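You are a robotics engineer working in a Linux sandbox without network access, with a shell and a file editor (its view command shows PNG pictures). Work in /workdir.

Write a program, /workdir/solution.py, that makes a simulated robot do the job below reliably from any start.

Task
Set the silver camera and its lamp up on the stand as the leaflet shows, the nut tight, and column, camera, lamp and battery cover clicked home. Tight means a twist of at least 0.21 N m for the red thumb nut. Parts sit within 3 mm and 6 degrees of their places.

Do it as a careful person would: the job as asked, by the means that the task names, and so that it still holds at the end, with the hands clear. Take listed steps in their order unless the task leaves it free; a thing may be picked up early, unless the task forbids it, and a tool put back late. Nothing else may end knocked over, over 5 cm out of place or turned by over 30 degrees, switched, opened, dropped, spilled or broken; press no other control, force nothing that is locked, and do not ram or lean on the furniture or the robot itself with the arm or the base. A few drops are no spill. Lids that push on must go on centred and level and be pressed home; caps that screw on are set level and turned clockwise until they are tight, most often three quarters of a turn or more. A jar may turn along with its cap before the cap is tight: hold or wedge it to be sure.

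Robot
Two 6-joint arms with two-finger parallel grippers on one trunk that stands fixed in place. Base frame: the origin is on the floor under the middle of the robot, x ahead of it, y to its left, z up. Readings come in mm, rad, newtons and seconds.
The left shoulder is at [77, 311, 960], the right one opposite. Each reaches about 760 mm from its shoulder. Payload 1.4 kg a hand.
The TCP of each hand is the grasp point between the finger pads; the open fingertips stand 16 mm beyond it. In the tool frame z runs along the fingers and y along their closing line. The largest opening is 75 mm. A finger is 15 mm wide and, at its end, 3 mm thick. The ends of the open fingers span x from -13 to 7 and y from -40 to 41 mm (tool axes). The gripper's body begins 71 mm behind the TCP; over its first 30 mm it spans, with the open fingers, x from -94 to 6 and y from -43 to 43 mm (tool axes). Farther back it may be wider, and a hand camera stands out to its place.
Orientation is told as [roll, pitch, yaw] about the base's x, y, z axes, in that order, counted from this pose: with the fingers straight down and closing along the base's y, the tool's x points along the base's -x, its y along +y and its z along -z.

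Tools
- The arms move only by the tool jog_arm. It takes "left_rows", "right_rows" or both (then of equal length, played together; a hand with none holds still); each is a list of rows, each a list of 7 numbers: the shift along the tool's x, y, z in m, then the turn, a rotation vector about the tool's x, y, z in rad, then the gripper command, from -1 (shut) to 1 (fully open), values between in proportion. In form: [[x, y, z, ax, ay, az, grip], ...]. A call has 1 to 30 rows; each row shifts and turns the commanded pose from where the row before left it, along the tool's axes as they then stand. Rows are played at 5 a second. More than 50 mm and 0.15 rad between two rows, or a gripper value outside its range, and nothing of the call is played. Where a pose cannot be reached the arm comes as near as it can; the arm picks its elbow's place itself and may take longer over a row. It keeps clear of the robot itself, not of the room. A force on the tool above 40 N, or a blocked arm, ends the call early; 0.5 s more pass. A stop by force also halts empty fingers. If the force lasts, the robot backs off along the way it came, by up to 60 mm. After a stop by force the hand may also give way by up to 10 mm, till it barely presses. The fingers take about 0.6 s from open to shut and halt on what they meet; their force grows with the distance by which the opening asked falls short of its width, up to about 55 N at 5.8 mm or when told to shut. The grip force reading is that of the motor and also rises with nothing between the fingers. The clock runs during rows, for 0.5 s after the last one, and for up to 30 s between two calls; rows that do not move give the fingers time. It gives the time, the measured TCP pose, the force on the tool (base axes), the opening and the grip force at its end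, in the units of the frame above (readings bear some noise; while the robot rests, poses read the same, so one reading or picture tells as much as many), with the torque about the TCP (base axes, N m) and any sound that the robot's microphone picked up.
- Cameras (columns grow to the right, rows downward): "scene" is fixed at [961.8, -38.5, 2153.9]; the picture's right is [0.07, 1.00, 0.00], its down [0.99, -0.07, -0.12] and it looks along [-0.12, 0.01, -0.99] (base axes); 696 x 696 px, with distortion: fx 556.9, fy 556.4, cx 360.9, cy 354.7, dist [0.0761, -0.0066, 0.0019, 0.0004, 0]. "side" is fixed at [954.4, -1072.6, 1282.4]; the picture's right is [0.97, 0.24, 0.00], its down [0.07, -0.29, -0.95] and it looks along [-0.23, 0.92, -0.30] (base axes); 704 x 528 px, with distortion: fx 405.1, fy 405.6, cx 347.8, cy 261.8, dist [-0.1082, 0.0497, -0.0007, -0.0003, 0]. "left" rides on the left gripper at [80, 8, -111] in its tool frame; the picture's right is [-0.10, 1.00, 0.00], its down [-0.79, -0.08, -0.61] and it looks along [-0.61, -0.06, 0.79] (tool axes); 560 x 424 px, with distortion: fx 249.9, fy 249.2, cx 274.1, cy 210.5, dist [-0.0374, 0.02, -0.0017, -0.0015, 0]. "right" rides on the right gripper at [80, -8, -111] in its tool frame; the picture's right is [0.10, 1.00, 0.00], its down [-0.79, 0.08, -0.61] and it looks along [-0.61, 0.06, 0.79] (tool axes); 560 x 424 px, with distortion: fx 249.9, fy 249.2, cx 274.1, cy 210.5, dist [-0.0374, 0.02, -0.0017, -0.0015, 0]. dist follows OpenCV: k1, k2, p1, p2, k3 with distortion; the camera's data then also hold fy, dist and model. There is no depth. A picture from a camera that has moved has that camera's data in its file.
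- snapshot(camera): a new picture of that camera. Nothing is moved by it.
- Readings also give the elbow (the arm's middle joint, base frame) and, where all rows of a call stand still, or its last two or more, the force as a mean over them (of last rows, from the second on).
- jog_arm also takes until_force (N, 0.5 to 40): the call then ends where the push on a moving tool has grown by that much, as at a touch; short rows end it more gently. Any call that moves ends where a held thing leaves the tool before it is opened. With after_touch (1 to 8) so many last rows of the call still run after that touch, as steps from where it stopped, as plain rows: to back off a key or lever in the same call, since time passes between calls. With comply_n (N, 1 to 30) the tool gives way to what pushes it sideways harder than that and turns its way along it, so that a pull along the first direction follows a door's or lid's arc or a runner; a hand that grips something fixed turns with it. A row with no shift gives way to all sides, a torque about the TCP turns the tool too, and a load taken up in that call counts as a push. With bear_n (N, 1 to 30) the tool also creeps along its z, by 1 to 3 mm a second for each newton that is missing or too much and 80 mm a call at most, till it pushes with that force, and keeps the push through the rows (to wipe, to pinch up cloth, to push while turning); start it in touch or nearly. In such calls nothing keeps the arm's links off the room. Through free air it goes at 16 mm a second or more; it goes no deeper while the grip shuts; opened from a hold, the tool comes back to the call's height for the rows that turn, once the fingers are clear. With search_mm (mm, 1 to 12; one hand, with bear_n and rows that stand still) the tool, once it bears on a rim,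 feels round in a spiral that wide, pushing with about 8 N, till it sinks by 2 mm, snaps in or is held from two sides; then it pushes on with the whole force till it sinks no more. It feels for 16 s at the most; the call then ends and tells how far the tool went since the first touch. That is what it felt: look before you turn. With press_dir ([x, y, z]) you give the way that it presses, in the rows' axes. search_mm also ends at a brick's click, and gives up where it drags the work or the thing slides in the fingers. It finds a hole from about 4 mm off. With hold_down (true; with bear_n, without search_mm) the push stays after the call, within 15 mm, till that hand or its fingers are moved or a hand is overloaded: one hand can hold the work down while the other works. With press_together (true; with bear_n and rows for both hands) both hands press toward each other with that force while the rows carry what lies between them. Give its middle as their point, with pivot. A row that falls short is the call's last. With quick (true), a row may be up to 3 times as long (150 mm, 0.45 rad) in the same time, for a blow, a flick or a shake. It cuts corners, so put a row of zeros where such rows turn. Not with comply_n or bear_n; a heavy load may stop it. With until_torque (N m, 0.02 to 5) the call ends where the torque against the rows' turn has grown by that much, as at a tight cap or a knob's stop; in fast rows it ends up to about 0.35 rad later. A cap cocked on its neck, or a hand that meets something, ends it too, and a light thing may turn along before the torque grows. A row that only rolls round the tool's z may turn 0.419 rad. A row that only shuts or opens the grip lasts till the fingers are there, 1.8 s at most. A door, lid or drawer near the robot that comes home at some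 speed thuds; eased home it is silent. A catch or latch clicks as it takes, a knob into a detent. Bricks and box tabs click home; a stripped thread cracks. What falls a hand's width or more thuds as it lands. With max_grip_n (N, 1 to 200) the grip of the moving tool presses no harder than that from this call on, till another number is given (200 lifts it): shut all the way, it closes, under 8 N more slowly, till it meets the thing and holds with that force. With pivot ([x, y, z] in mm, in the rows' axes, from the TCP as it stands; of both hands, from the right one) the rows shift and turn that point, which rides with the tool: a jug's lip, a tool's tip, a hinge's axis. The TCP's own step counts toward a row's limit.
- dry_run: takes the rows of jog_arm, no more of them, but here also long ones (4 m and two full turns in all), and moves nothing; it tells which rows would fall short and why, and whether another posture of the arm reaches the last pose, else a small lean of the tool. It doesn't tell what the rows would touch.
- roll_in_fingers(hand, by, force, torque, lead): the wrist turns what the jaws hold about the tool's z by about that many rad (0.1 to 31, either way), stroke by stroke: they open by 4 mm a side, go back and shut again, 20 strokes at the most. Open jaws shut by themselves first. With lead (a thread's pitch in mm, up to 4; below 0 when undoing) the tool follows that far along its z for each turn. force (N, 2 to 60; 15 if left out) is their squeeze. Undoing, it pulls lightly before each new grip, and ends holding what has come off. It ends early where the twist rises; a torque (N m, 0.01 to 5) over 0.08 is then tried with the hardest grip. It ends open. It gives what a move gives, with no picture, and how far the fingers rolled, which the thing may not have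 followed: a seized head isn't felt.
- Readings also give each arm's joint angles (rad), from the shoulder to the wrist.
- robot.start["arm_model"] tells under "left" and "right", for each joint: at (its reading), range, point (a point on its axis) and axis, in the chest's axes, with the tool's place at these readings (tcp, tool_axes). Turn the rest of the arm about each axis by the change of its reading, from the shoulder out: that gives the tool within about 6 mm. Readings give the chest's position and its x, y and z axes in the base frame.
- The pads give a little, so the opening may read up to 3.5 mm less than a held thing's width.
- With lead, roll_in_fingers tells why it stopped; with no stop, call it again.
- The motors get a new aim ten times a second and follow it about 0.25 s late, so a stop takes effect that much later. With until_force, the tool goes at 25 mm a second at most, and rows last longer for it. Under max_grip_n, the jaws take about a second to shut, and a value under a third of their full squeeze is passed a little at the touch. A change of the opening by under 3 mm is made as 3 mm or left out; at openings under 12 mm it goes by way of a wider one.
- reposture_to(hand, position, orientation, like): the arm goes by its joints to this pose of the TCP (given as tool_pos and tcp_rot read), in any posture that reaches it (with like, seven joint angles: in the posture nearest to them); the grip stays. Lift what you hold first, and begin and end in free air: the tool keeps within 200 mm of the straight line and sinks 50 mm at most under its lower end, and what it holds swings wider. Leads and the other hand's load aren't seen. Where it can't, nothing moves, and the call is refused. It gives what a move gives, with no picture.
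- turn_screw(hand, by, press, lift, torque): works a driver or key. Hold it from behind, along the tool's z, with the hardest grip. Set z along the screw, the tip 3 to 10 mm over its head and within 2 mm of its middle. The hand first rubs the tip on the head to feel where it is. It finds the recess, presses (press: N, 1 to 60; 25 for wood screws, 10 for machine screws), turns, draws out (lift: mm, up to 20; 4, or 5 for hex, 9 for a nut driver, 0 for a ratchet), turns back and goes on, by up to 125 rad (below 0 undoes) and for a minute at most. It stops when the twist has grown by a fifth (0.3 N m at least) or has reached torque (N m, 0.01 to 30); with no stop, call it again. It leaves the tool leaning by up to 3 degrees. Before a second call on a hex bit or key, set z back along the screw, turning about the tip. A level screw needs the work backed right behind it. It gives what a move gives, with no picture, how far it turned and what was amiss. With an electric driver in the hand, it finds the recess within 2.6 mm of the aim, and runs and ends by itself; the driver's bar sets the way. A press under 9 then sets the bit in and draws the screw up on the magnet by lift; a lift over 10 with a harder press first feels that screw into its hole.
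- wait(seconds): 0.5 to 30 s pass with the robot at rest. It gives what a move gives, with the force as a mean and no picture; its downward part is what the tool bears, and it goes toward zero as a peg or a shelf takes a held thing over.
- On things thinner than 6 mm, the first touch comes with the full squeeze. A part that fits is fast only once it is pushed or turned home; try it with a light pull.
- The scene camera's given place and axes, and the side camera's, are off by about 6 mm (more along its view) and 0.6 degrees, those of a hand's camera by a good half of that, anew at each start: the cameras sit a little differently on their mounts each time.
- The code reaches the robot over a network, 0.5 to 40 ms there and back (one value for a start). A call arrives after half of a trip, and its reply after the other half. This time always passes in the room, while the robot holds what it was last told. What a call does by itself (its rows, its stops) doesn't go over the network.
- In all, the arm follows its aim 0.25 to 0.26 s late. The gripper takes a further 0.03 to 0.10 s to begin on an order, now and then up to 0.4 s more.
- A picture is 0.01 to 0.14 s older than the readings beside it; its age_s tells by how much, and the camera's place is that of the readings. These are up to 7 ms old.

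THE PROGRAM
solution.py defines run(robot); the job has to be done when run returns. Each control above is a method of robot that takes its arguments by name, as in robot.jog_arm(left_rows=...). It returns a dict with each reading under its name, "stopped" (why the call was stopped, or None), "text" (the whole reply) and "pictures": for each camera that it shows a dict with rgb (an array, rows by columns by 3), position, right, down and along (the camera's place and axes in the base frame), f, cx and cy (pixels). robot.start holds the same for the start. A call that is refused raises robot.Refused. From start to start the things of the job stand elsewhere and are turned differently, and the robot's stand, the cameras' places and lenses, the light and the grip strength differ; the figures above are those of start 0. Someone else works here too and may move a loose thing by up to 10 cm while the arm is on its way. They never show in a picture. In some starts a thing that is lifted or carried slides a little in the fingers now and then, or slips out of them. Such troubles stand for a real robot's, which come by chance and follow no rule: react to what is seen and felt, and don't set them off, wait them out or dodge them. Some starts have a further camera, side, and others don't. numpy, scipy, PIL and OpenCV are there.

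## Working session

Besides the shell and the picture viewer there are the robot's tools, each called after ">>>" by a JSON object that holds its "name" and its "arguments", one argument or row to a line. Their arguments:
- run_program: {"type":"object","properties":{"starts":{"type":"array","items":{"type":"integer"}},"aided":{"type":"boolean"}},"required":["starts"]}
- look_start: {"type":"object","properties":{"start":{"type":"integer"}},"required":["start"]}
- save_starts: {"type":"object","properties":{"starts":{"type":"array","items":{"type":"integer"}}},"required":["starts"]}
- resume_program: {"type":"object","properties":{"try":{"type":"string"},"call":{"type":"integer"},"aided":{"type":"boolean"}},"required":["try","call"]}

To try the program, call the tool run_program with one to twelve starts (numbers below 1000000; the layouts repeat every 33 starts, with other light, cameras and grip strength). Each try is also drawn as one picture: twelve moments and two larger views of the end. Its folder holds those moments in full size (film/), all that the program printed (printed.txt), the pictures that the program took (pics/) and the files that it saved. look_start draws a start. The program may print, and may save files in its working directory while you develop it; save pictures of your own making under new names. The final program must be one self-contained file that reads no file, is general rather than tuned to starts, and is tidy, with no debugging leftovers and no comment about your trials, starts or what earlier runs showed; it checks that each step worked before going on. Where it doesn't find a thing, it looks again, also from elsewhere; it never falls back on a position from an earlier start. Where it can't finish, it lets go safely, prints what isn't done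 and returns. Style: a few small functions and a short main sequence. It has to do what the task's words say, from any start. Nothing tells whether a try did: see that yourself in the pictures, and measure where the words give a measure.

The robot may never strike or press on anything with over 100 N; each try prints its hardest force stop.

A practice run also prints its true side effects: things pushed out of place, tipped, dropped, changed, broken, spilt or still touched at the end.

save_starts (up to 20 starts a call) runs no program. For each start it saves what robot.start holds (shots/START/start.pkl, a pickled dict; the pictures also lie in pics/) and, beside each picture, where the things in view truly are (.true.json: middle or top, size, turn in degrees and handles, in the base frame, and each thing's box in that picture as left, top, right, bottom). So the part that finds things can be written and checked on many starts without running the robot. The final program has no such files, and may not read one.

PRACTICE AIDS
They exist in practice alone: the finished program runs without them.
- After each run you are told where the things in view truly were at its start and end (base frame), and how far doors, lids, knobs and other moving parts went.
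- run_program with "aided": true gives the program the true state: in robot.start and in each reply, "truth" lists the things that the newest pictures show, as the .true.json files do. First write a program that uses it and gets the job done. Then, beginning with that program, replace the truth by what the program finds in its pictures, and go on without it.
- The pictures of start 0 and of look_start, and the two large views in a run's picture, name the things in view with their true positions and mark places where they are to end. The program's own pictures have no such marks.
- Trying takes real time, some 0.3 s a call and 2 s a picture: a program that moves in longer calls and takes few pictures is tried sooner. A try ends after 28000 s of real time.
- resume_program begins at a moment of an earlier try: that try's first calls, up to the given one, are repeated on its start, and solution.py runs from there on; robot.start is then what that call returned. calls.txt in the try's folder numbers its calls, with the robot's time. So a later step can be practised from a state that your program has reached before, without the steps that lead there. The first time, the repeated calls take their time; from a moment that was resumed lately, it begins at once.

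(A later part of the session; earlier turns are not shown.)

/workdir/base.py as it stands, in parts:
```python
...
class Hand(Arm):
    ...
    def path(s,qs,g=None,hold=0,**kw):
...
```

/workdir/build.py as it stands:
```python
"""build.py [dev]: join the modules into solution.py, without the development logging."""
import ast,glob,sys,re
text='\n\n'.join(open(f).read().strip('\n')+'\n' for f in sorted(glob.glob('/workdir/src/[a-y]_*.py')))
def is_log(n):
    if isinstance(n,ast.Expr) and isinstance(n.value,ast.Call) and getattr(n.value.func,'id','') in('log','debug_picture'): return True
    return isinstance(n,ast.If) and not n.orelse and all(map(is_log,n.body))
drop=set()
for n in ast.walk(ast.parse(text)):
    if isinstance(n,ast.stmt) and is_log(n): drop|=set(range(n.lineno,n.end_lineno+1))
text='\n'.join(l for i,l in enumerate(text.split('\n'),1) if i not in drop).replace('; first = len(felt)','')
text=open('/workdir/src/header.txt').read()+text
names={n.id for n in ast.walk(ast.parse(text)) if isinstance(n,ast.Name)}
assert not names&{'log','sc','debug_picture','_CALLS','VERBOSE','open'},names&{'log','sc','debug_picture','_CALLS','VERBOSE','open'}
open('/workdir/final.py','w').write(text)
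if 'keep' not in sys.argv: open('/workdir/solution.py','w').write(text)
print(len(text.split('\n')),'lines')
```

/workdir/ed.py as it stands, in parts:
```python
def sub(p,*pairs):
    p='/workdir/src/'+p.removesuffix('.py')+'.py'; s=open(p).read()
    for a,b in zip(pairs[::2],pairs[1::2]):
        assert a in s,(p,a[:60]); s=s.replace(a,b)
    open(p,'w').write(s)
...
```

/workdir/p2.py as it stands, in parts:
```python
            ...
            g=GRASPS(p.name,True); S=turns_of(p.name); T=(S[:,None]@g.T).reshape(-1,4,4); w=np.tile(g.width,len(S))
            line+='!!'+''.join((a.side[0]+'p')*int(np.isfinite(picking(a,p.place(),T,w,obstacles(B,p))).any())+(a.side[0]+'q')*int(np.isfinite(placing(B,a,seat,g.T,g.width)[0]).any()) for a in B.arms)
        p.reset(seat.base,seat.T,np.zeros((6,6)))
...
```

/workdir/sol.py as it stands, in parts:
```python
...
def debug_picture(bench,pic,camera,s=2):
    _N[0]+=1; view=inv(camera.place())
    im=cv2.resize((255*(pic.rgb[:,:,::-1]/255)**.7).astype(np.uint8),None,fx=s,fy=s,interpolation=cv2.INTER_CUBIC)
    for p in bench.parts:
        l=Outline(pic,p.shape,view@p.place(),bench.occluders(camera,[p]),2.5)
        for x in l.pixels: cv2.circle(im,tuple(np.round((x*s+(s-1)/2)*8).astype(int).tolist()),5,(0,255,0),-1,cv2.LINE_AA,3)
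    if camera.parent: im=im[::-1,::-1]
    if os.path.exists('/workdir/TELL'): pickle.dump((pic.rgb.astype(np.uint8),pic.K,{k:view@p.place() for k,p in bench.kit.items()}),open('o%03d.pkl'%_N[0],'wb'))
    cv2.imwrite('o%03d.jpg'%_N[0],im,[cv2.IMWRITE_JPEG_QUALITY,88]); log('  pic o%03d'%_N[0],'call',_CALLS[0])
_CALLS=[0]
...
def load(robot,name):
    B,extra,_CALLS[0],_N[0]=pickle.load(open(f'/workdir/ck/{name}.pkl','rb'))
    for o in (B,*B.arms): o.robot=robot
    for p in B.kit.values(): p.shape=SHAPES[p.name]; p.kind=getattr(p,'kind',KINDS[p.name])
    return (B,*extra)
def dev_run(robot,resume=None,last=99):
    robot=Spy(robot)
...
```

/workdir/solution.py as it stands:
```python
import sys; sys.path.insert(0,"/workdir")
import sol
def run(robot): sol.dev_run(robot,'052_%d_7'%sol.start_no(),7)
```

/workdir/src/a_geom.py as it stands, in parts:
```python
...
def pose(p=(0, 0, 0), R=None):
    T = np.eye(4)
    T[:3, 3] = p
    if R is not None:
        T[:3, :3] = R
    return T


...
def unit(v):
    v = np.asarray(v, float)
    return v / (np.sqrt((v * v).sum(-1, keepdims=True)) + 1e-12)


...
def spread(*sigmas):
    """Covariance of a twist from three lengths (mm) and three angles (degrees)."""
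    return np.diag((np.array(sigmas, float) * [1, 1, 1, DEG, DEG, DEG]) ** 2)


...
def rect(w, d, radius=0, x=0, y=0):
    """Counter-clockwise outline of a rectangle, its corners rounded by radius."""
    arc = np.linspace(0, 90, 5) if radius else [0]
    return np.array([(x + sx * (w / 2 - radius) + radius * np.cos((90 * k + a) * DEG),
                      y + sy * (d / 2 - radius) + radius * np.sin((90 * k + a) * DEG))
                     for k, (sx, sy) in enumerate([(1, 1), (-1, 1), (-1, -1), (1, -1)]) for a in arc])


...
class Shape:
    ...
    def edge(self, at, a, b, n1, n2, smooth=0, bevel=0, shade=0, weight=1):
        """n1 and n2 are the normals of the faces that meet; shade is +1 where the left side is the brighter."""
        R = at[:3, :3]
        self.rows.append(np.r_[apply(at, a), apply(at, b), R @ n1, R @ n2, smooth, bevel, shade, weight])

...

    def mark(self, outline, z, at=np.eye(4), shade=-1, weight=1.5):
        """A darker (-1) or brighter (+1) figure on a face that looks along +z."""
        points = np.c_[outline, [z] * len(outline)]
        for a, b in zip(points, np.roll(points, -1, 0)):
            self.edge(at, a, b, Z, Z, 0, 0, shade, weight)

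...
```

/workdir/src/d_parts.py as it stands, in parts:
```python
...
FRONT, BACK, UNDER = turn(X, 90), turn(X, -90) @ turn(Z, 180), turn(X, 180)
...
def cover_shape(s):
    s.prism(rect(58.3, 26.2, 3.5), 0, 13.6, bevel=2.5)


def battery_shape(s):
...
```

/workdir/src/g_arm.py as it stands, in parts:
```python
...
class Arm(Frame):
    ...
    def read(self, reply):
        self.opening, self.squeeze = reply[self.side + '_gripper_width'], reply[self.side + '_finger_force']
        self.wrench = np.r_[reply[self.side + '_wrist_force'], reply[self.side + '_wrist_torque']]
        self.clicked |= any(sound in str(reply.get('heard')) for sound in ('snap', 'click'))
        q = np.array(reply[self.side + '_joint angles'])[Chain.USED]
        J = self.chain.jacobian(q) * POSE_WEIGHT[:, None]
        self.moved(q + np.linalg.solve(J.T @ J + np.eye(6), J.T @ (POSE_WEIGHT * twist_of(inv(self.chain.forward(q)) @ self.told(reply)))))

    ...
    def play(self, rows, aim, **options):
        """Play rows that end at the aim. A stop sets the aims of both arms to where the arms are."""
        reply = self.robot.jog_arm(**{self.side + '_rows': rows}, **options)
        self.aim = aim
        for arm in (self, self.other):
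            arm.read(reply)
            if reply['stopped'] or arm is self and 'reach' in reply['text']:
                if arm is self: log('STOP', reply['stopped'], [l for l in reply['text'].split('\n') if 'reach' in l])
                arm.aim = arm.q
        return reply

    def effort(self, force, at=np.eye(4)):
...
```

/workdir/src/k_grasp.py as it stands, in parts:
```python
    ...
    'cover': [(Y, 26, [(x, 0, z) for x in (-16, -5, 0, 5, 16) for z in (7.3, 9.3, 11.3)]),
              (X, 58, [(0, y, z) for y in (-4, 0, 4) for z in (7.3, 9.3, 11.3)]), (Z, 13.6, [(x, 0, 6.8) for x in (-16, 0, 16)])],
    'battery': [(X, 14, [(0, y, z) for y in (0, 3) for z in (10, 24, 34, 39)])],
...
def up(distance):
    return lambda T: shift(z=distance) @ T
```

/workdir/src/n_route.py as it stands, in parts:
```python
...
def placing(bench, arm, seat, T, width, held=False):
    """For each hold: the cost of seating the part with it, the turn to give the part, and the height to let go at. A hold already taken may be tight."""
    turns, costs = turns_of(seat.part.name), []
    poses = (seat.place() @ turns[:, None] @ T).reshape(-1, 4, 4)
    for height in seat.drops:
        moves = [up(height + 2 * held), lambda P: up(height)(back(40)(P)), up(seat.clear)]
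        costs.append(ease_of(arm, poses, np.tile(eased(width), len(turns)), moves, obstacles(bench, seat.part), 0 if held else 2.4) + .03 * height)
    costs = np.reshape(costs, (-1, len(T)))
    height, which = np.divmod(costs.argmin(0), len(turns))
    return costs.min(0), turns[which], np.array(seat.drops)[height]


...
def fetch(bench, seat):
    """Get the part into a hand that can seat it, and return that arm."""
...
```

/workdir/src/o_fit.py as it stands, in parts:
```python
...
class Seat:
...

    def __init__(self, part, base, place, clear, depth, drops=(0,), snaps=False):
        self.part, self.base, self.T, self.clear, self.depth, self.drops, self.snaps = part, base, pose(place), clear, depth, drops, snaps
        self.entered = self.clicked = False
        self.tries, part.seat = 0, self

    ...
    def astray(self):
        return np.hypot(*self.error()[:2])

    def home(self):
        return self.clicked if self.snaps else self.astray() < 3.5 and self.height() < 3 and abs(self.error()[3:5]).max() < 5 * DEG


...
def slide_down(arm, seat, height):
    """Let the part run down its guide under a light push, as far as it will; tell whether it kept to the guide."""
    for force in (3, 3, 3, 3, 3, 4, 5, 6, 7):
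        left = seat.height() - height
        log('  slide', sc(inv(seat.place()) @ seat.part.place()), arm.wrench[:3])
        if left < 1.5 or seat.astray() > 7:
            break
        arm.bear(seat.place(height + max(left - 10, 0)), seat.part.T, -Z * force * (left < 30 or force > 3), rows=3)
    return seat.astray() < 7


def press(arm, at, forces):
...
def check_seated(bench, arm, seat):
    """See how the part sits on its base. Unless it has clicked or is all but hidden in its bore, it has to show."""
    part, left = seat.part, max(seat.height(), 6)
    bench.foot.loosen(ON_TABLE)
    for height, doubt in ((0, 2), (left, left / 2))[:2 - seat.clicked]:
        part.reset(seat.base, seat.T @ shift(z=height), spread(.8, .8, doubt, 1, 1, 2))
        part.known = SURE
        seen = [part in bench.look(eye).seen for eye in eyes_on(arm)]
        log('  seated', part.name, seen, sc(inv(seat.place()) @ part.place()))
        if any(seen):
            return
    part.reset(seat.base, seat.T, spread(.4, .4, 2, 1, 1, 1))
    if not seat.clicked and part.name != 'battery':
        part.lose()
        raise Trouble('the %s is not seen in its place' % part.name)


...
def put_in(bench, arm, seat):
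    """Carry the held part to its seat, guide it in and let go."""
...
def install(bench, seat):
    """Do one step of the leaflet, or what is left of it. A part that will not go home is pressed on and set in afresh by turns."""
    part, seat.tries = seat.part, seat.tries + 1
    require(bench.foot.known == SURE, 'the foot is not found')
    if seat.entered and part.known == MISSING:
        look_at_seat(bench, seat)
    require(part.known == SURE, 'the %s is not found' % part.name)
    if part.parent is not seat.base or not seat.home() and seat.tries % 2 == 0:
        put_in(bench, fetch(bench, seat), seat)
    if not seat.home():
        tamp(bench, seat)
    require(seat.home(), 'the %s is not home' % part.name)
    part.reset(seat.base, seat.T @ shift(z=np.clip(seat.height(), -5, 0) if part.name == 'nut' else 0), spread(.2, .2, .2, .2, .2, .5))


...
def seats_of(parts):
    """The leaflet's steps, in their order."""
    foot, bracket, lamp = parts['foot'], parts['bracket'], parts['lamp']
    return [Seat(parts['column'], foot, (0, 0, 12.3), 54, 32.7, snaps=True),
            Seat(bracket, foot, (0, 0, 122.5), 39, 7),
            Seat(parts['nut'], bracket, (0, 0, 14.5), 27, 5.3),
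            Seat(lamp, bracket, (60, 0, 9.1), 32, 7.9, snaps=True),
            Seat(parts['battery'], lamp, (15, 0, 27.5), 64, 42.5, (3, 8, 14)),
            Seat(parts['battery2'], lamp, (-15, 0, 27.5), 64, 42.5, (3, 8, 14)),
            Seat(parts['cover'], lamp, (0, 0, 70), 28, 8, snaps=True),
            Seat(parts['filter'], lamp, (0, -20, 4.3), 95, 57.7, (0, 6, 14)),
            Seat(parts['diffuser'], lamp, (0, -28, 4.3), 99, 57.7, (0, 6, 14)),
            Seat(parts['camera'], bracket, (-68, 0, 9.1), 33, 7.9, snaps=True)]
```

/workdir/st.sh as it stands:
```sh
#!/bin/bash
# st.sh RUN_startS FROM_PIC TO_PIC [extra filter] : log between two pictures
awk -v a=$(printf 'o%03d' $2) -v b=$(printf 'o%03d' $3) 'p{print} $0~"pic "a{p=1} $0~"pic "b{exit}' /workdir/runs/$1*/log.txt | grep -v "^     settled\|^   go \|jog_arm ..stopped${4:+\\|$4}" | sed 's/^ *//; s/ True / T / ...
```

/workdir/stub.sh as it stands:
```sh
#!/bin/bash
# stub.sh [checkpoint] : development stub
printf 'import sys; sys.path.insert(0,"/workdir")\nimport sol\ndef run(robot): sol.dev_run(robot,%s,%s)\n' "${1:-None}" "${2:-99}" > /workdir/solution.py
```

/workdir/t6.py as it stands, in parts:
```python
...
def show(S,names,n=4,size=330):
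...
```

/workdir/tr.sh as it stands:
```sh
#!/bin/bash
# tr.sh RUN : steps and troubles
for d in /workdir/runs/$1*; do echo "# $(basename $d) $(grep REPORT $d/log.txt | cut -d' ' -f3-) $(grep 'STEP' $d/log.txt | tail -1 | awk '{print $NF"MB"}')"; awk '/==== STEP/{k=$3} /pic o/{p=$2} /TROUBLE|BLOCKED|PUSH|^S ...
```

View /workdir/v/a.png

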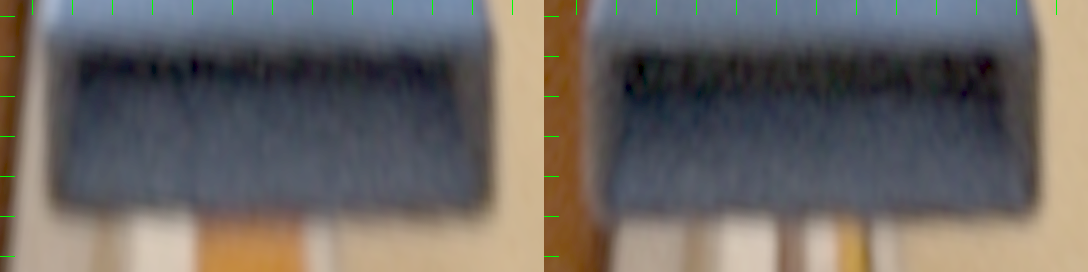

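```bash
cd /workdir && python - <<'E'
from ed import *
sub('a_geom.py','''    def mark(self, outline, z, at=np.eye(4), shade=-1, weight=1.5):
        """A darker (-1) or brighter (+1) figure on a face that looks along +z."""''','''    def mark(self, outline, z, at=np.eye(4), shade=-1, weight=1.5, lean=0):
        """A darker (-1) or brighter (+1) figure on a face that looks along +z. With lean, only its near lips show."""''',
'''            self.edge(at, a, b, Z, Z, 0, 0, shade, weight)''','''            normal = unit(Z + lean * unit(np.cross(b - a, Z)))
            self.edge(at, a, b, normal, normal, 0, 0, shade, weight)''')
sub('d_parts.py','''0, 13.6, bevel=2.5)
''','''0, 13.6, bevel=2.5)
    s.mark(rect(53, 21.4), 0, UNDER, weight=1, lean=3)
''')
sub('k_grasp.py','''(X, 58, [(0, y, z) for y in (-4, 0, 4) for z in (7.3, 9.3, 11.3)])''','''(X, 58, [(0, y, z) for y in (-4, 0, 4) for z in (7.3, 9.3, 11.3, 12.8)])''')
sub('n_route.py','up(height + 2 * held)','up(height + (2 if held else -1.5 * seat.snaps))')
sub('g_arm.py','''                arm.aim = arm.q
''','''                arm.aim = arm.q
                arm.read(reply)
''')
sub('o_fit.py','''drops=(0,), snaps=False):
        self.part, self.base, self.T, self.clear, self.depth, self.drops, self.snaps = part, base, pose(place), clear, depth, drops, snaps
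''','''drops=(0,), snaps=False, guided=True):
        self.part, self.base, self.T, self.snaps, self.guided = part, base, pose(place), snaps, guided
        self.clear, self.depth, self.drops = clear, depth, drops
''','''    return seat.astray() < 7

''','''    return seat.astray() < (7 if seat.guided else 2.2)

''',
'''spread(.8, .8, doubt, 1, 1, 2))''','''spread(.8, .8, doubt, 1, 1, 2) * (1 if seat.guided else 3))''',
'''    if part.parent is not seat.base or not seat.home() and seat.tries % 2 == 0:
        put_in(bench, fetch(bench, seat), seat)
    if not seat.home():
''','''    may_poke = seat.guided or seat.tries > 4
    if part.parent is not seat.base or not seat.home() and (seat.tries % 2 == 0 or not may_poke):
        put_in(bench, fetch(bench, seat), seat)
    if not seat.home() and may_poke:
''','28, 8, snaps=True)','28, 8, snaps=True, guided=False)')
s=open('sol.py').read(); s=s[:s.rindex("if os.path.exists('/workdir/TELL'):\n    def press")]
s=s.replace("    return (B,*extra)\n","    for s in extra[0]: s.guided=s.part.name!='cover'\n    return (B,*extra)\n"); open('sol.py','w').write(s)
E
sed -i 's/picking(a,p.place()/picking(a,p.name,p.place()/' p2.py; (ONLY="cover" python p2.py $(seq 0 16) > /tmp/a.txt &  ONLY="cover" python p2.py $(seq 17 32) > /tmp/b.txt; wait); cat /tmp/a.txt /tmp/b.txt | paste - - - | column -t -s$'\t'
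```

```text
bash: column: command not found
```

```bash
cd /workdir && cat /tmp/a.txt /tmp/b.txt | awk '{printf "%s %s %s | ",$1,$2,$(NF-1)} END{print ""}'; grep -v "^ *[0-9]" /tmp/a.txt | head -5
```

```text
0 577, cov:L26R58 | 1 527, cov:L58 | 2 582,-101 cov:L26R58 | 3 473,-109 cov:L26R58 | 4 555, cov:L58 | 5 588, cov:L26R58 | 6 403, cov:L58 | 7 516, cov:L58 | 8 511, cov:L58 | 9 511, cov:R58 | 10 519, cov:R26 | 11 533,-102 cov:R58 | 12 513, cov:L58 | 13 439, cov:L58 | 14 528, cov:L58 | 15 418, cov:L26R58 | 16 437, cov:R26 | 17 502, cov:L58 | 18 540, cov:L26R58 | 19 505, cov:R58 | 20 541, cov:!!lqrq | 21 529, cov:L58 | 22 403, cov:R26 | 23 529, cov:L26R58 | 24 492, cov:L26R58 | 25 509, cov:L58 | 26 517, cov:R58 | 27 534, cov:L26R58 | 28 480, cov:R58 | 29 542, cov:L26R58 | 30 522, cov:L26R58 | 31 522, cov:R26 | 32 506, cov:R26 | 
```

```bash
cd /workdir && rm TELL && ./stub.sh && python build.py keep && rm -rf runs/04[0-9]* runs/03* ; df -h . | tail -1
```

```text
2385 lines
/dev/vda        252G  3.6G   78G   5% /
```

>>> {"name": "run_program", "arguments": {
  "starts": [73,70,74,75,76,77]
}}

```text
start 73: the program ran to its end; ended at 1645 s after 1004 calls; force stops 0; side effects: none; picture: runs/057_start73/film.png
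truly, at the start (base frame, mm): photo stand foot middle [516.0, 20.0, 782.0], turned -102.0 degrees; camera bracket middle [362.0, 30.0, 777.0], turned -86.0 degrees; green battery middle [369.0, -352.0, 785.0], turned 103.0 degrees; green battery middle [330.0, -126.0, 785.0], turned 140.0 degrees; amber filter middle [419.0, -169.0, 807.0], turned -86.0 degrees; white diffuser middle [428.0, -258.0, 816.0], turned -86.0 degrees; square column middle [499.0, -148.0, 831.0], turned -86.0 degrees; red thumb nut middle [339.0, 200.0, 768.0], turned -138.0 degrees; silver camera middle [544.0, 203.0, 782.0], turned 0.0 degrees; black photo lamp middle [432.0, 216.0, 795.0], turned -117.0 degrees; blue battery cover middle [352.0, 280.0, 766.0], turned 107.0 degrees; bracket rest middle [398.0, 35.0, 767.0], turned -86.0 degrees; camera parts holder middle [458.0, -211.0, 771.0], turned -86.0 degrees
truly, at the end (base frame, mm): photo stand foot middle [515.0, 20.0, 782.0], turned -103.0 degrees; camera bracket middle [515.0, 20.0, 891.0], turned -101.0 degrees; green battery middle [501.0, -54.0, 944.0], turned -115.0 degrees; green battery middle [507.0, -25.0, 944.0], turned 118.0 degrees; amber filter middle [484.0, -36.0, 938.0], turned -101.0 degrees; white diffuser middle [476.0, -34.0, 946.0], turned -101.0 degrees; square column middle [515.0, 20.0, 837.0], turned -102.0 degrees; red thumb nut middle [515.0, 20.0, 900.0], turned 86.0 degrees; silver camera middle [521.0, 88.0, 921.0], turned -101.0 degrees; black photo lamp middle [495.0, -38.0, 926.0], turned -101.0 degrees; blue battery cover middle [504.0, -39.0, 968.0], turned 82.0 degrees; camera parts holder middle [458.0, -211.0, 771.0], turned -86.0 degrees; blue washing bowl middle [540.0, -480.0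, 801.0], turned 0.0 degrees; photo stand leaflet middle [605.0, 478.0, 893.0], turned -48.0 degrees
Trouble: no way to bring the bracket to its place.

start 70: the program ran to its end; ended at 1821 s after 1119 calls; force stops 0; side effects: none; picture: runs/057_start70/film.png
truly, at the start (base frame, mm): photo stand foot middle [555.0, 42.0, 782.0], turned -93.0 degrees; camera bracket middle [397.0, 122.0, 768.0], turned -87.0 degrees; green battery middle [449.0, -291.0, 785.0], turned 54.0 degrees; green battery middle [462.0, -27.0, 785.0], turned -132.0 degrees; amber filter middle [451.0, -120.0, 807.0], turned -90.0 degrees; white diffuser middle [454.0, -210.0, 816.0], turned -90.0 degrees; square column middle [533.0, -106.0, 831.0], turned -90.0 degrees; red thumb nut middle [425.0, 267.0, 768.0], turned -94.0 degrees; silver camera middle [612.0, 229.0, 782.0], turned 124.0 degrees; black photo lamp middle [514.0, 255.0, 784.0], turned -93.0 degrees; blue battery cover middle [412.0, 404.0, 766.0], turned -94.0 degrees; camera parts holder middle [487.0, -166.0, 771.0], turned -90.0 degrees; bracket rest middle [442.0, 86.0, 767.0], turned -92.0 degrees
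truly, at the end (base frame, mm): photo stand foot middle [555.0, 42.0, 782.0], turned -93.0 degrees; camera bracket middle [555.0, 42.0, 891.0], turned -91.0 degrees; green battery middle [554.0, -33.0, 944.0], turned 123.0 degrees; green battery middle [555.0, -3.0, 944.0], turned -61.0 degrees; amber filter middle [451.0, -120.0, 807.0], turned -90.0 degrees; white diffuser middle [454.0, -210.0, 816.0], turned -90.0 degrees; square column middle [555.0, 42.0, 837.0], turned -93.0 degrees; red thumb nut middle [555.0, 42.0, 900.0], turned -93.0 degrees; silver camera middle [612.0, 229.0, 782.0], turned 124.0 degrees; black photo lamp middle [545.0, -18.0, 926.0], turned -91.0 degrees; blue battery cover middle [481.0, -337.0, 766.0], turned -124.0 degrees; camera parts holder middle [487.0, -165.0, 771.0], turned -90.0 degrees; blue washing bowl middle [590.0, -430.0, 801.0], turned 0.0 degrees; bracket rest middle [442.0, 86.0, 767.0], turned -92.0 degrees
Trouble: the bracket does not go in.
Trouble: the cover does not go in.
Trouble: the cover is not seen where it was.
Trouble: the cover is not seen where it was.
Trouble: the cover is not seen where it was.
Trouble: the cover is not seen where it was.
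Trouble: the cover is not seen where it was.
Trouble: the cover is not seen where it was.
Trouble: the cover is not seen where it was.
GAVE UP at step 7

start 74: the program ran to its end; ended at 1490 s after 892 calls; force stops 0; side effects: none; picture: runs/057_start74/film.png
truly, at the start (base frame, mm): photo stand foot middle [511.0, 58.0, 782.0], turned -80.0 degrees; camera bracket middle [368.0, 78.0, 782.0], turned -94.0 degrees; green battery middle [582.0, -73.0, 785.0], turned 56.0 degrees; green battery middle [366.0, -298.0, 785.0], turned -147.0 degrees; amber filter middle [405.0, -130.0, 807.0], turned -90.0 degrees; white diffuser middle [408.0, -220.0, 816.0], turned -90.0 degrees; square column middle [486.0, -115.0, 831.0], turned -90.0 degrees; red thumb nut middle [394.0, 252.0, 768.0], turned 117.0 degrees; silver camera middle [537.0, 244.0, 790.0], turned -90.0 degrees; black photo lamp middle [468.0, 281.0, 795.0], turned -97.0 degrees; blue battery cover middle [354.0, 329.0, 766.0], turned 85.0 degrees; blue washing bowl middle [540.0, -430.0, 801.0], turned 0.0 degrees; camera parts holder middle [441.0, -175.0, 771.0], turned -90.0 degrees; photo stand leaflet middle [605.0, 528.0, 893.0], turned -48.0 degrees
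truly, at the end (base frame, mm): photo stand foot middle [511.0, 58.0, 782.0], turned -80.0 degrees; camera bracket middle [511.0, 58.0, 891.0], turned -81.0 degrees; green battery middle [522.0, -16.0, 944.0], turned -2.0 degrees; green battery middle [518.0, 14.0, 944.0], turned -92.0 degrees; amber filter middle [501.0, -3.0, 938.0], turned -81.0 degrees; white diffuser middle [493.0, -5.0, 946.0], turned -81.0 degrees; square column middle [511.0, 58.0, 837.0], turned -81.0 degrees; red thumb nut middle [511.0, 58.0, 900.0], turned 34.0 degrees; silver camera middle [493.0, 125.0, 921.0], turned -82.0 degrees; black photo lamp middle [512.0, -2.0, 926.0], turned -81.0 degrees; blue battery cover middle [520.0, -1.0, 968.0], turned 99.0 degrees; camera parts holder middle [441.0, -174.0, 771.0], turned -90.0 degrees; blue washing bowl middle [540.0, -430.0, 801.0], turned 0.0 degrees; bracket rest middle [368.0, 78.0, 767.0], turned -94.0 degrees; photo stand leaflet middle [605.0, 528.0, 893.0], turned -48.0 degrees

start 75: the program ran to its end; ended at 2001 s after 1179 calls; force stops 0; side effects: none; picture: runs/057_start75/film.png
truly, at the start (base frame, mm): photo stand foot middle [511.0, 8.0, 782.0], turned -78.0 degrees; camera bracket middle [380.0, -21.0, 782.0], turned -85.0 degrees; green battery middle [457.0, -117.0, 785.0], turned -111.0 degrees; green battery middle [357.0, -185.0, 785.0], turned 74.0 degrees; amber filter middle [434.0, -192.0, 807.0], turned -96.0 degrees; white diffuser middle [426.0, -282.0, 816.0], turned -96.0 degrees; square column middle [516.0, -187.0, 831.0], turned -96.0 degrees; red thumb nut middle [590.0, 142.0, 768.0], turned -96.0 degrees; silver camera middle [524.0, 180.0, 782.0], turned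 89.0 degrees; black photo lamp middle [446.0, 231.0, 795.0], turned -88.0 degrees; blue battery cover middle [366.0, 191.0, 766.0], turned -46.0 degrees; blue washing bowl middle [540.0, -480.0, 801.0], turned 0.0 degrees; photo stand leaflet middle [605.0, 478.0, 893.0], turned -48.0 degrees; camera parts holder middle [465.0, -241.0, 771.0], turned -96.0 degrees
truly, at the end (base frame, mm): photo stand foot middle [511.0, 8.0, 782.0], turned -78.0 degrees; camera bracket middle [511.0, 8.0, 891.0], turned -77.0 degrees; green battery middle [528.0, -65.0, 944.0], turned -8.0 degrees; green battery middle [522.0, -36.0, 944.0], turned 176.0 degrees; amber filter middle [505.0, -55.0, 938.0], turned -77.0 degrees; white diffuser middle [497.0, -56.0, 946.0], turned -77.0 degrees; square column middle [511.0, 8.0, 837.0], turned -78.0 degrees; red thumb nut middle [511.0, 8.0, 900.0], turned -163.0 degrees; silver camera middle [489.0, 73.0, 921.0], turned -79.0 degrees; black photo lamp middle [516.0, -52.0, 926.0], turned -77.0 degrees; blue battery cover middle [525.0, -50.0, 968.0], turned -78.0 degrees; camera parts holder middle [464.0, -241.0, 771.0], turned -96.0 degrees; blue washing bowl middle [540.0, -480.0, 801.0], turned 0.0 degrees; photo stand leaflet middle [605.0, 478.0, 893.0], turned -48.0 degrees; bracket rest middle [380.0, -21.0, 767.0], turned -85.0 degrees
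Trouble: the fingers do not get round the nut.
Trouble: no way to bring the lamp to its place.
Trouble: the fingers missed the lamp.
Trouble: the lamp has moved.

start 76: the program ran to its end; ended at 1837 s after 1035 calls; force stops 0; side effects: none; picture: runs/057_start76/film.png
truly, at the start (base frame, mm): photo stand foot middle [519.0, -92.0, 782.0], turned -101.0 degrees; camera bracket middle [397.0, -103.0, 782.0], turned -84.0 degrees; green battery middle [507.0, -217.0, 785.0], turned -3.0 degrees; green battery middle [504.0, -438.0, 785.0], turned 49.0 degrees; amber filter middle [401.0, -292.0, 807.0], turned -94.0 degrees; white diffuser middle [397.0, -381.0, 816.0], turned -94.0 degrees; square column middle [483.0, -282.0, 831.0], turned -94.0 degrees; red thumb nut middle [448.0, 57.0, 768.0], turned 115.0 degrees; silver camera middle [541.0, 89.0, 782.0], turned -152.0 degrees; black photo lamp middle [442.0, 140.0, 795.0], turned -90.0 degrees; blue battery cover middle [351.0, 249.0, 766.0], turned 65.0 degrees; bracket rest middle [397.0, -103.0, 767.0], turned -84.0 degrees; camera parts holder middle [434.0, -339.0, 771.0], turned -94.0 degrees
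truly, at the end (base frame, mm): photo stand foot middle [519.0, -92.0, 782.0], turned -101.0 degrees; camera bracket middle [519.0, -92.0, 891.0], turned -99.0 degrees; green battery middle [507.0, -166.0, 944.0], turned -156.0 degrees; amber filter middle [490.0, -148.0, 938.0], turned -100.0 degrees; white diffuser middle [482.0, -147.0, 946.0], turned -100.0 degrees; square column middle [519.0, -92.0, 837.0], turned -101.0 degrees; red thumb nut middle [519.0, -92.0, 900.0], turned 49.0 degrees; silver camera middle [523.0, -23.0, 921.0], turned -100.0 degrees; black photo lamp middle [501.0, -150.0, 926.0], turned -99.0 degrees; blue battery cover middle [510.0, -151.0, 968.0], turned 81.0 degrees; camera parts holder middle [434.0, -339.0, 771.0], turned -94.0 degrees; bracket rest middle [397.0, -103.0, 767.0], turned -84.0 degrees; photo stand leaflet middle [608.0, 386.0, 893.0], turned -49.0 degrees; blue washing bowl middle [540.0, -580.0, 801.0], turned 0.0 degrees
Trouble: the battery is not seen where it was.
Trouble: the battery is not seen where it was.

start 77: the program ran to its end; ended at 1619 s after 1010 calls; force stops 0; side effects: none; picture: runs/057_start77/film.png
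truly, at the start (base frame, mm): photo stand foot middle [533.0, -102.0, 782.0], turned -93.0 degrees; camera bracket middle [397.0, -23.0, 782.0], turned -107.0 degrees; green battery middle [580.0, -267.0, 785.0], turned 40.0 degrees; green battery middle [373.0, -195.0, 785.0], turned -157.0 degrees; amber filter middle [403.0, -288.0, 807.0], turned -89.0 degrees; white diffuser middle [407.0, -378.0, 816.0], turned -89.0 degrees; square column middle [484.0, -272.0, 831.0], turned -89.0 degrees; red thumb nut middle [356.0, 148.0, 768.0], turned 33.0 degrees; silver camera middle [566.0, 97.0, 790.0], turned -67.0 degrees; black photo lamp middle [434.0, 132.0, 795.0], turned -95.0 degrees; blue battery cover middle [498.0, 85.0, 766.0], turned 88.0 degrees; camera parts holder middle [440.0, -332.0, 771.0], turned -89.0 degrees; bracket rest middle [397.0, -23.0, 767.0], turned -107.0 degrees; photo stand leaflet middle [605.0, 378.0, 893.0], turned -48.0 degrees
truly, at the end (base frame, mm): photo stand foot middle [533.0, -102.0, 782.0], turned -93.0 degrees; camera bracket middle [533.0, -102.0, 891.0], turned -91.0 degrees; green battery middle [531.0, -177.0, 944.0], turned -35.0 degrees; green battery middle [532.0, -147.0, 944.0], turned -88.0 degrees; amber filter middle [511.0, -162.0, 938.0], turned -92.0 degrees; white diffuser middle [503.0, -161.0, 946.0], turned -92.0 degrees; square column middle [533.0, -102.0, 837.0], turned -93.0 degrees; red thumb nut middle [533.0, -102.0, 900.0], turned -4.0 degrees; silver camera middle [527.0, -34.0, 921.0], turned -90.0 degrees; black photo lamp middle [523.0, -162.0, 926.0], turned -92.0 degrees; blue battery cover middle [532.0, -162.0, 968.0], turned 88.0 degrees; camera parts holder middle [440.0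, -332.0, 771.0], turned -89.0 degrees; photo stand leaflet middle [605.0, 378.0, 893.0], turned -48.0 degrees; blue washing bowl middle [540.0, -580.0, 801.0], turned 0.0 degrees
```

```bash
cd /workdir && N=10 ./tr.sh 057
```

```text
# 057_start70 off [ 2. -9.] calls 43 pics 10 573MB
  s1 o050 bracket does not go in call 231
  s7 o155 cover does not go in call 1031
  s7 o159 cover is not seen where it was call 1042
  s7 o163 cover is not seen where it was call 1053
  s7 o167 cover is not seen where it was call 1063
  s7 o171 cover is not seen where it was call 1072
  s7 o175 cover is not seen where it was call 1084
  s7 o179 cover is not seen where it was call 1095
  s7 o183 cover is not seen where it was call 1104
  s7 o184 END call 1119 00:02:48
# 057_start73 off [2. 7.] bracket(0,34) calls 40 pics 8 547MB
  s1 o018 PUSH bracket [np.float64(-0.7), np.float64(-0.7), np.float64(-0.7), np.float64(-0.7), np.f
  s1 o020 no way to bring the bracket to its place call 111
  s7 o098 STOP None ["left hand out of reach, approached as far as the arm can: row 14 (row 14: the 
  s10 o145 END call 1004 23:59:49
# 057_start74 off [1. 3.] bracket(5,2) calls 49 pics 10 597MB
  s7 o091 STOP None ["left hand out of reach, approached as far as the arm can: row 29 (row 29: the 
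  s7 o092 STOP None ["left hand out of reach, approached as far as the arm can: row 1 (row 1: the ar
  s10 o131 END call 892 23:58:38
# 057_start75 off [0. 6.] calls 36 pics 8 578MB
  s3 o053 fingers do not get round the nut call 356
  s4 o069 PUSH lamp [np.float64(-4.8), np.float64(-4.8), np.float64(-4.8), np.float64(-4.6), np.floa
  s4 o071 no way to bring the lamp to its place call 584
  s4 o082 BLOCKED [-9.7 3.3 -4.5 -1.3 -2.7 0.3] [2.5 6.1 4.1]
  s4 o084 fingers missed the lamp call 650
  s4 o086 BLOCKED [-6.0 2.8 -26.0 -0.7 -0.4 1.1] [-2.9 -5.1 0.0]
  s4 o088 BLOCKED [-12.9 1.0 -4.2 -2.2 -3.5 1.6] [2.2 5.8 4.6]
  s4 o090 lamp has moved call 686
  s4 o101 BLOCKED [-4.9 0.9 -24.0 0.1 -0.8 -0.2] [-3.1 -4.4 -0.1]
  s6 o123 STOP None ["right hand out of reach, approached as far as the arm can: row 2 (row 2: the a
# 057_start76 off [-1.  5.] battery:M calls 44 pics 8 608MB
  s-1 o014 battery is not seen where it was call 74
  s-1 o018 battery is not seen where it was call 90
  s10 o166 END call 1035 00:01:45
# 057_start77 off [10. -8.] calls 37 pics 8 560MB
  s10 o143 STOP stopped in row 12 (left hand): the arm was blocked; the commanded pose is now the mea
  s10 o145 STOP stopped in row 11 (left hand): the arm was blocked; the commanded pose is now the mea
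  s10 o150 END call 1010 00:00:13
```

```bash
cd /workdir && W=130 ./st.sh 057_start70 143 160 "group\|fit \(lamp\|bracket\|foot\|column\|nut\|battery\|filter\|diffuser\|holder\|camera\)" | head -70
```

```text
lined 11.0 [-1.6 2.3 10.8 7.0 3.7 0.3] [1.1 1.4 1.2]
lower [5.2 -0.6 -6.9 4.6 2.0 -0.5] [2.9 2.1 3.7]
lower [2.3 4.4 10.8 7.1 3.7 -0.6] [2.3 -0.2 2.1]
fit cover F q 0.24 n 53 s 2.2 [1.4 2.4 -1.4 0.7 -0.7 -1.5]
pic o144 call 949
fit cover T q 0.45 n 123 s 0.2 [0 0.1 0 0.1 0 -0.1]
pic o145 call 950
lined 11.0 [5.2 4.6 8.7 6.4 3.4 -0.1] [1.0 1.4 1.1]
fit cover F q 0.21 n 76 s 1.2 [0.5 -0.5 -1.3 -0.3 -0.3 -0.5]
pic o146 call 962
fit cover T q 0.65 n 122 s 0.5 [0 0.6 -0.3 0.2 -0.1 -0.1]
pic o147 call 963
lined 11.0 [2.1 -2.0 17.8 7.3 2.9 0.3] [1.0 1.2 1.1]
SLID cover 10 0.18 -> 0.49 [1.2 -4.8 -24.2 -1.2 -1.5 0.9]
fit cover T q 0.49 n 33 s 2.7 [1.2 -4.8 -24.2 -1.2 -1.5 0.9]
pic o148 call 975
SLID cover 10 0.44 -> 0.75 [0.1 13.2 18.2 -3.6 0.8 -0.9]
fit cover T q 0.75 n 105 s 2.5 [0.1 13.2 18.2 -3.6 0.8 -0.9]
pic o149 call 976
lined 11.0 [2.1 -4.5 6.0 2.0 0.3 0.3] [1.1 1.6 1.3]
fit cover T q 0.35 n 73 s 4.0 [-0.5 -3.6 -3.9 -2.4 -1.1 -1.0]
pic o150 call 988
SLID cover 4 0.09 -> 0.70 [0 1.8 3.6 4.6 0.6 -0.4]
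fit cover T q 0.70 n 108 s 1.0 [0 1.8 3.6 4.6 0.6 -0.4]
pic o151 call 989
lined 11.0 [-2.1 1.6 24.6 3.5 1.0 0.8] [0.9 1.5 1.1]
SLID cover 10 0.33 -> 0.65 [0.1 1.4 -14.3 0.1 -1.0 1.4]
fit cover T q 0.65 n 28 s 1.6 [0.1 1.4 -14.3 0.1 -1.0 1.4]
pic o152 call 1001
fit cover T q 0.28 n 114 s 2.8 [1.7 -0.4 2.2 -2.0 -4.1 0.5]
pic o153 call 1002
lined 11.0 [3.0 -3.9 -0.6 -2.1 -1.9 -0.3] [1.1 0.9 1.0]
fit cover T q 0.36 n 87 s 3.7 [0.3 -2.0 -4.4 -1.8 -0.8 0.1]
pic o154 call 1013
SLID cover 10 0.13 -> 0.56 [-1.7 6.0 13.5 9.2 6.0 -3.3]
fit cover T q 0.56 n 109 s 2.9 [-1.7 6.0 13.5 9.2 6.0 -3.3]
pic o155 call 1014
lined 11.0 [-0.2 -0.8 9.7 4.0 1.9 0.6] [1.4 3.0 1.8]
lower [5.2 -9.6 6.7 1.4 0.8 -0.1] [-1.7 -0.4 0.8]
lower [6.1 -11.9 -4.6 -0.2 0.1 0.4] [-3.0 -1.7 0.3]
lower [7.5 -13.3 -6.3 -0.7 -0.3 0.2] [-1.9 0 1.9]
lower [7.4 -13.3 -6.4 -0.7 -0.3 0.2] [-2.5 -1.0 2.1]
TROUBLE the cover does not go in call 1031
fit cover T q 0.68 n 104 s 1.9 [1.6 -5.1 2.8 -4.0 -0.6 -1.3]
pic o156 call 1032
ROUTE cover 2.37 right 58.0 [1.2 -6.6 15.2] [-0.1 0.6 -0.8] left 26.0 [5.0 0 9.3] [0.3 0 1.0] right 58.0 [0 4.0 12.8] [0 1.0 0]
fit cover T q 0.56 n 104 s 0.4 [0.2 -0.2 -0.1 -0.5 -0.1 0]
pic o157 call 1036
fit cover F q 0.15 n 151 s 2.3 [0.7 3.1 -1.4 -0.3 0.5 0.9]
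pic o158 call 1041
fit cover F q 0.22 n 158 s 1.1 [3.3 4.5 -2.0 -0.8 0.3 -0.4]
pic o159 call 1042
TROUBLE the cover is not seen where it was call 1042
fit cover T q 0.54 n 103 s 2.9 [0.1 1.0 2.2 7.6 0.3 -0.4]
pic o160 call 1043
```

```bash
cd /workdir && grep "battery" runs/057_start76/log.txt | grep "found\|judge\|ROUTE\|seated\|TROUBLE\|DOUBT" | sed 's/^ *//' | cut -c1-120
```

```text
found battery 0.74 [510.3 -224.4 760.0]
found battery 0.58 [501.9 -219.1 760.0]
judge battery 4 best 0 27/0.49 6/0.29 3/0.26 [501.9 -219.1 760.0]
judge battery 0 best 0 0/0.00 [510.3 -224.4 760.0]
found battery 0.52 [500.0 -215.2 760.0]
judge battery 3 best 0 31/0.61 3/0.27 -6/0.20 [500.0 -215.2 760.0]
TROUBLE the battery is not seen where it was call 74
judge battery 2 best 0 22/0.61 10/0.32 -17/0.11 [500.0 -215.2 760.0]
TROUBLE the battery is not seen where it was call 90
judge battery 2 best 1 3/0.27 -1/0.23 -4/0.20 [491.7 -220.9 760.0]
found battery 0.29 [489.8 -223.8 760.0]
judge battery 3 best 3 32/0.52 5/0.28 -4/0.21 [498.0 -222.7 760.0]
judge battery 2 best 1 74/0.81 72/0.80 9/0.33 [530.2 -264.7 760.1]
DOUBT battery
judge battery 2 best 1 -6/0.19 -32/0.01 [506.5 -246.2 760.0]
found battery 0.48 [503.0 -443.0 760.0]
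judge battery 3 best 0 60/0.72 50/0.65 3/0.27 [503.0 -443.0 760.0]
ROUTE battery 1.28 right 14 [0.0 3.0 39.0] [0.0 0.5 -0.9]
seated battery [True, True] [-0.2 0.0 0.7 -0.1 -0.3 -0.0]
ROUTE battery 1.29 right 14 [-0.0 -3.0 39.0] [-0.0 -0.5 -0.9]
seated battery [True, True] [-0.1 -0.2 0.4 0.3 0.0 -0.0]
```

```bash
cd /workdir && awk '/==== STEP 7/{p=1} /pic o145/{exit} p' runs/057_start70/log.txt | grep -v "group\|fit \(lamp\|bracket\|foot\|column\|nut\|battery\|filter\|diffuser\|holder\|camera\)\|   go " | sed 's/^ *//; s/-0\.0/0/g; s/\.0\([] ]\)/\1/g' | cut -c1-210 | tail -32
```

```text
lined 28 [-0.1 0.1 27.3 -0.1 0 0.1] [0.8 0.5 1]
settled 1 [-0.6 -0.1 1 -0.2 -0.5 0]
lined 19.136168897391087 [0.6 0.1 18.1 0.2 0.5 0] [0.9 0.6 1.1]
settled 1 [-0.3 -0.1 -0.1 -0.2 0.5 0.3]
fit cover True q 0.48 n 57 s 0.2 [0.023 061 077 0.157 014 023]
pic o138 call 913
SLID cover 10 0.47 -> 0.62 [-0.1 -0.7 0.1 58.7 0.2 -0.1]
fit cover True q 0.62 n 81 s 3 [-0.1 -0.7 0.1 58.7 0.2 -0.1]
pic o139 call 914
settled 6 [-11.4 -5.1 -9.9 -7.7 -2.3 0.2] q [56.2 90 54.8 108.1 191 50.4] lead [13.5 75.9 63.2 -133.3 -95.1 55.6] [-8.1 -7 11 -0.2 0.1 0]
lined 11 [11.8 3.7 21 7.7 2.3 -0.2] [1.4 4.2 2.2]
settled 4 [-7.8 -14.7 -6.9 -9.3 -1.6 1.1] q [56.6 114.2 7.5 129.5 194.4 50.6] lead [3.8 -60.5 385.5 -260.9 -89.4 15.4] [3 1.8 25.2 -0.2 0.1 -0.1]
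fit cover False q 0.24 n 51 s 3.6 [1 12.4 -9.3 3.1 -0.6 -0.5]
DOUBT foot
pic o140 call 926
fit cover True q 0.60 n 123 s 1.3 [-0.1 5.1 -2.2 2 0.2 0.3]
DOUBT foot
pic o141 call 927
fit cover False q 0.26 n 60 s 2.6 [9.5 7.3 -9.9 -0.2 -0.9 -1.5]
DOUBT foot
pic o142 call 928
fit cover True q 0.61 n 123 s 0.4 [0 0.5 -0.2 0.2 0.1 0]
pic o143 call 929
settled 6 [1.6 -2.3 0.6 -7 -3.7 -0.3] q [56.9 107.9 20.1 128.5 188.8 52.4] lead [-1.5 -34.5 125.2 -75.6 -13.9 -15] [-0.7 -0.3 0.7 0 0 -0.1]
lined 11 [-1.6 2.3 10.8 7 3.7 0.3] [1.1 1.4 1.2]
settled 6 [1.5 -4.4 -4.5 -7.7 -3.9 0] q [57 107.5 19.5 129.1 189.3 53.4] lead [0 11.8 -50.4 68.8 -4.6 22.9] [1.5 0.9 -0.4 -0.1 0.1 0.1]
lower [5.2 -0.6 -6.9 4.6 2 -0.5] [2.9 2.1 3.7]
lower [2.3 4.4 10.8 7.1 3.7 -0.6] [2.3 -0.2 2.1]
settled 4 [0.3 -2.6 -0.3 -6.7 -4.1 -0.6] q [56.5 108.4 18.8 129.7 187.4 52.8] lead [-0.6 -26.3 136.6 -26.3 -6.1 16.7] [1.2 -0.8 0.9 0 0 0.1]
fit cover False q 0.24 n 53 s 2.2 [1.4 2.4 -1.4 0.7 -0.7 -1.5]
pic o144 call 949
fit cover True q 0.45 n 123 s 0.2 [0.033 0.135 064 0.162 017 -0.144]
```

```bash
cd /workdir && cat src/e_chain.py | sed -n 1,88p
```

```text
# ---------------------------------------------------------------- kinematics

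def spin(axis, angles):
    """Rotation matrices about one axis."""
    K = skew(axis)
    return np.eye(3) + np.sin(angles)[..., None, None] * K + (1 - np.cos(angles))[..., None, None] * (K @ K)


def wrap(a):
    return (a + np.pi) % (2 * np.pi) - np.pi


def swing(a, b, axis):
    """The angle that turns a into b about the axis."""
    return np.arctan2((np.cross(a, b) * axis).sum(-1), (a * b).sum(-1) - (a * axis).sum(-1) * (b * axis).sum(-1))


class Chain:
    """One arm's six joints: a turn of the base, three pitches in one plane, the wrist's yaw and its roll."""
    USED = [0, 1, 3, 4, 5, 6]

    def __init__(self, start, side):
        model = start['arm_model'][side]
        chest = pose(start['chest position'], Rotation.from_matrix(np.transpose(start['chest axes'])).as_matrix())
        self.rest, self.range, points, axes = (np.array(model[k], float)[self.USED] for k in ('at', 'range', 'point', 'axis'))
        self.points, self.axes = apply(chest, points), unit(axes) @ chest[:3, :3].T
        self.tool = chest @ pose(model['tcp'], Rotation.from_matrix(np.transpose(model['tool_axes'])).as_matrix())
        self.wrist = self.points[4] + self.axes[4] * ((self.points[5] - self.points[4]) @ self.axes[4])

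    def links(self, q):
        """How each link has moved from the model's rest, for any number of postures."""
        q = np.asarray(q) - self.rest
        out = np.zeros(q.shape + (4, 4))
        out[..., 3, 3] = 1
        for j in range(6):
            R = out[..., j, :3, :3] = spin(self.axes[j], q[..., j])
            out[..., j, :3, 3] = self.points[j] - R @ self.points[j]
            if j:
                out[..., j, :, :] = out[..., j - 1, :, :] @ out[..., j, :, :]
        return out

    def forward(self, q):
        return self.links(q)[..., 5, :, :] @ self.tool

    def joints(self, q):
        """A point on each joint's axis, and the axis."""
        links = self.links(q)
        return ((links[..., :3, :3] @ self.points[..., None])[..., 0] + links[..., :3, 3],
                (links[..., :3, :3] @ self.axes[..., None])[..., 0])

    def jacobian(self, q):
        """The tool's twist, in its own axes, for a turn of each joint."""
        (points, axes), T = self.joints(q), self.forward(q)
        return np.c_[np.cross(axes, T[:3, 3] - points) @ T[:3, :3], axes @ T[:3, :3]].T

    def solve(self, T):
        """The postures that give the tool poses T, and how many radians they keep from any limit."""
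        (p0, p1, p2, p3, _, _), (a0, pitch, _, _, a4, a5) = self.points, self.axes
        motion = T @ inv(self.tool)
        wrist = motion[..., :3, :3] @ self.wrist + motion[..., :3, 3] - p0
        base = swing(np.cross(pitch, Z), wrist, a0)
        back = spin(a0, -base)
        R, wrist = back @ motion[..., :3, :3], (back @ wrist[..., None])[..., 0] + p0
        roll_axis = R @ a5
        yaw_axis = unit(np.cross(pitch, roll_axis)) * np.sign(np.cross(pitch, a5) @ a4)
        total = swing(a4, yaw_axis, pitch)
        pitched = spin(pitch, total)
        R = np.swapaxes(pitched, -1, -2) @ R
        yaw = swing(a5, R @ a5, a4)
        roll = swing(pitch, spin(a4, -yaw) @ R @ pitch, a5)
        reach = wrist - pitched @ (self.wrist - p3) - p1
        upper, fore = np.linalg.norm(p2 - p1), np.linalg.norm(p3 - p2)
        cosine = ((reach ** 2).sum(-1) - upper ** 2 - fore ** 2) / (2 * upper * fore)
        bend, bend_at_rest = np.arccos(np.clip(cosine, -1, 1)), swing(p2 - p1, p3 - p2, pitch)
        elbow = np.sign(bend_at_rest) * bend - bend_at_rest
        shoulder = swing(p2 - p1 + spin(pitch, elbow) @ (p3 - p2), reach, pitch)
        q = self.rest + np.stack([base, shoulder, elbow, total - shoulder - elbow, yaw, roll], -1)
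        q = wrap(q - self.range.mean(1)) + self.range.mean(1)
        slack = np.minimum(q - self.range[:, 0], self.range[:, 1] - q).min(-1)
        return q, np.minimum(slack, .5 * (bend - .25) - (cosine - 1).clip(min=0))

    def weight(self, q):
        """Roughly the torque (N m) of the arm's own weight on each joint."""
        points, axes = self.joints(q)
        hand = apply(self.forward(q), [-44, 0, -100])
        places = np.array([(points[1] + points[2]) / 2, points[2], (points[2] + points[3]) / 2, points[3], points[4], hand])
        carried = (np.array([1, 1, 2, 2, 3, 5]) >= np.arange(6)[:, None]) * [.6, .9, .5, .45, .45, .75]
        return (np.cross(places - points[:, None], -Z * .00981) @ axes[..., None] * carried[..., None]).sum((1, 2))
```

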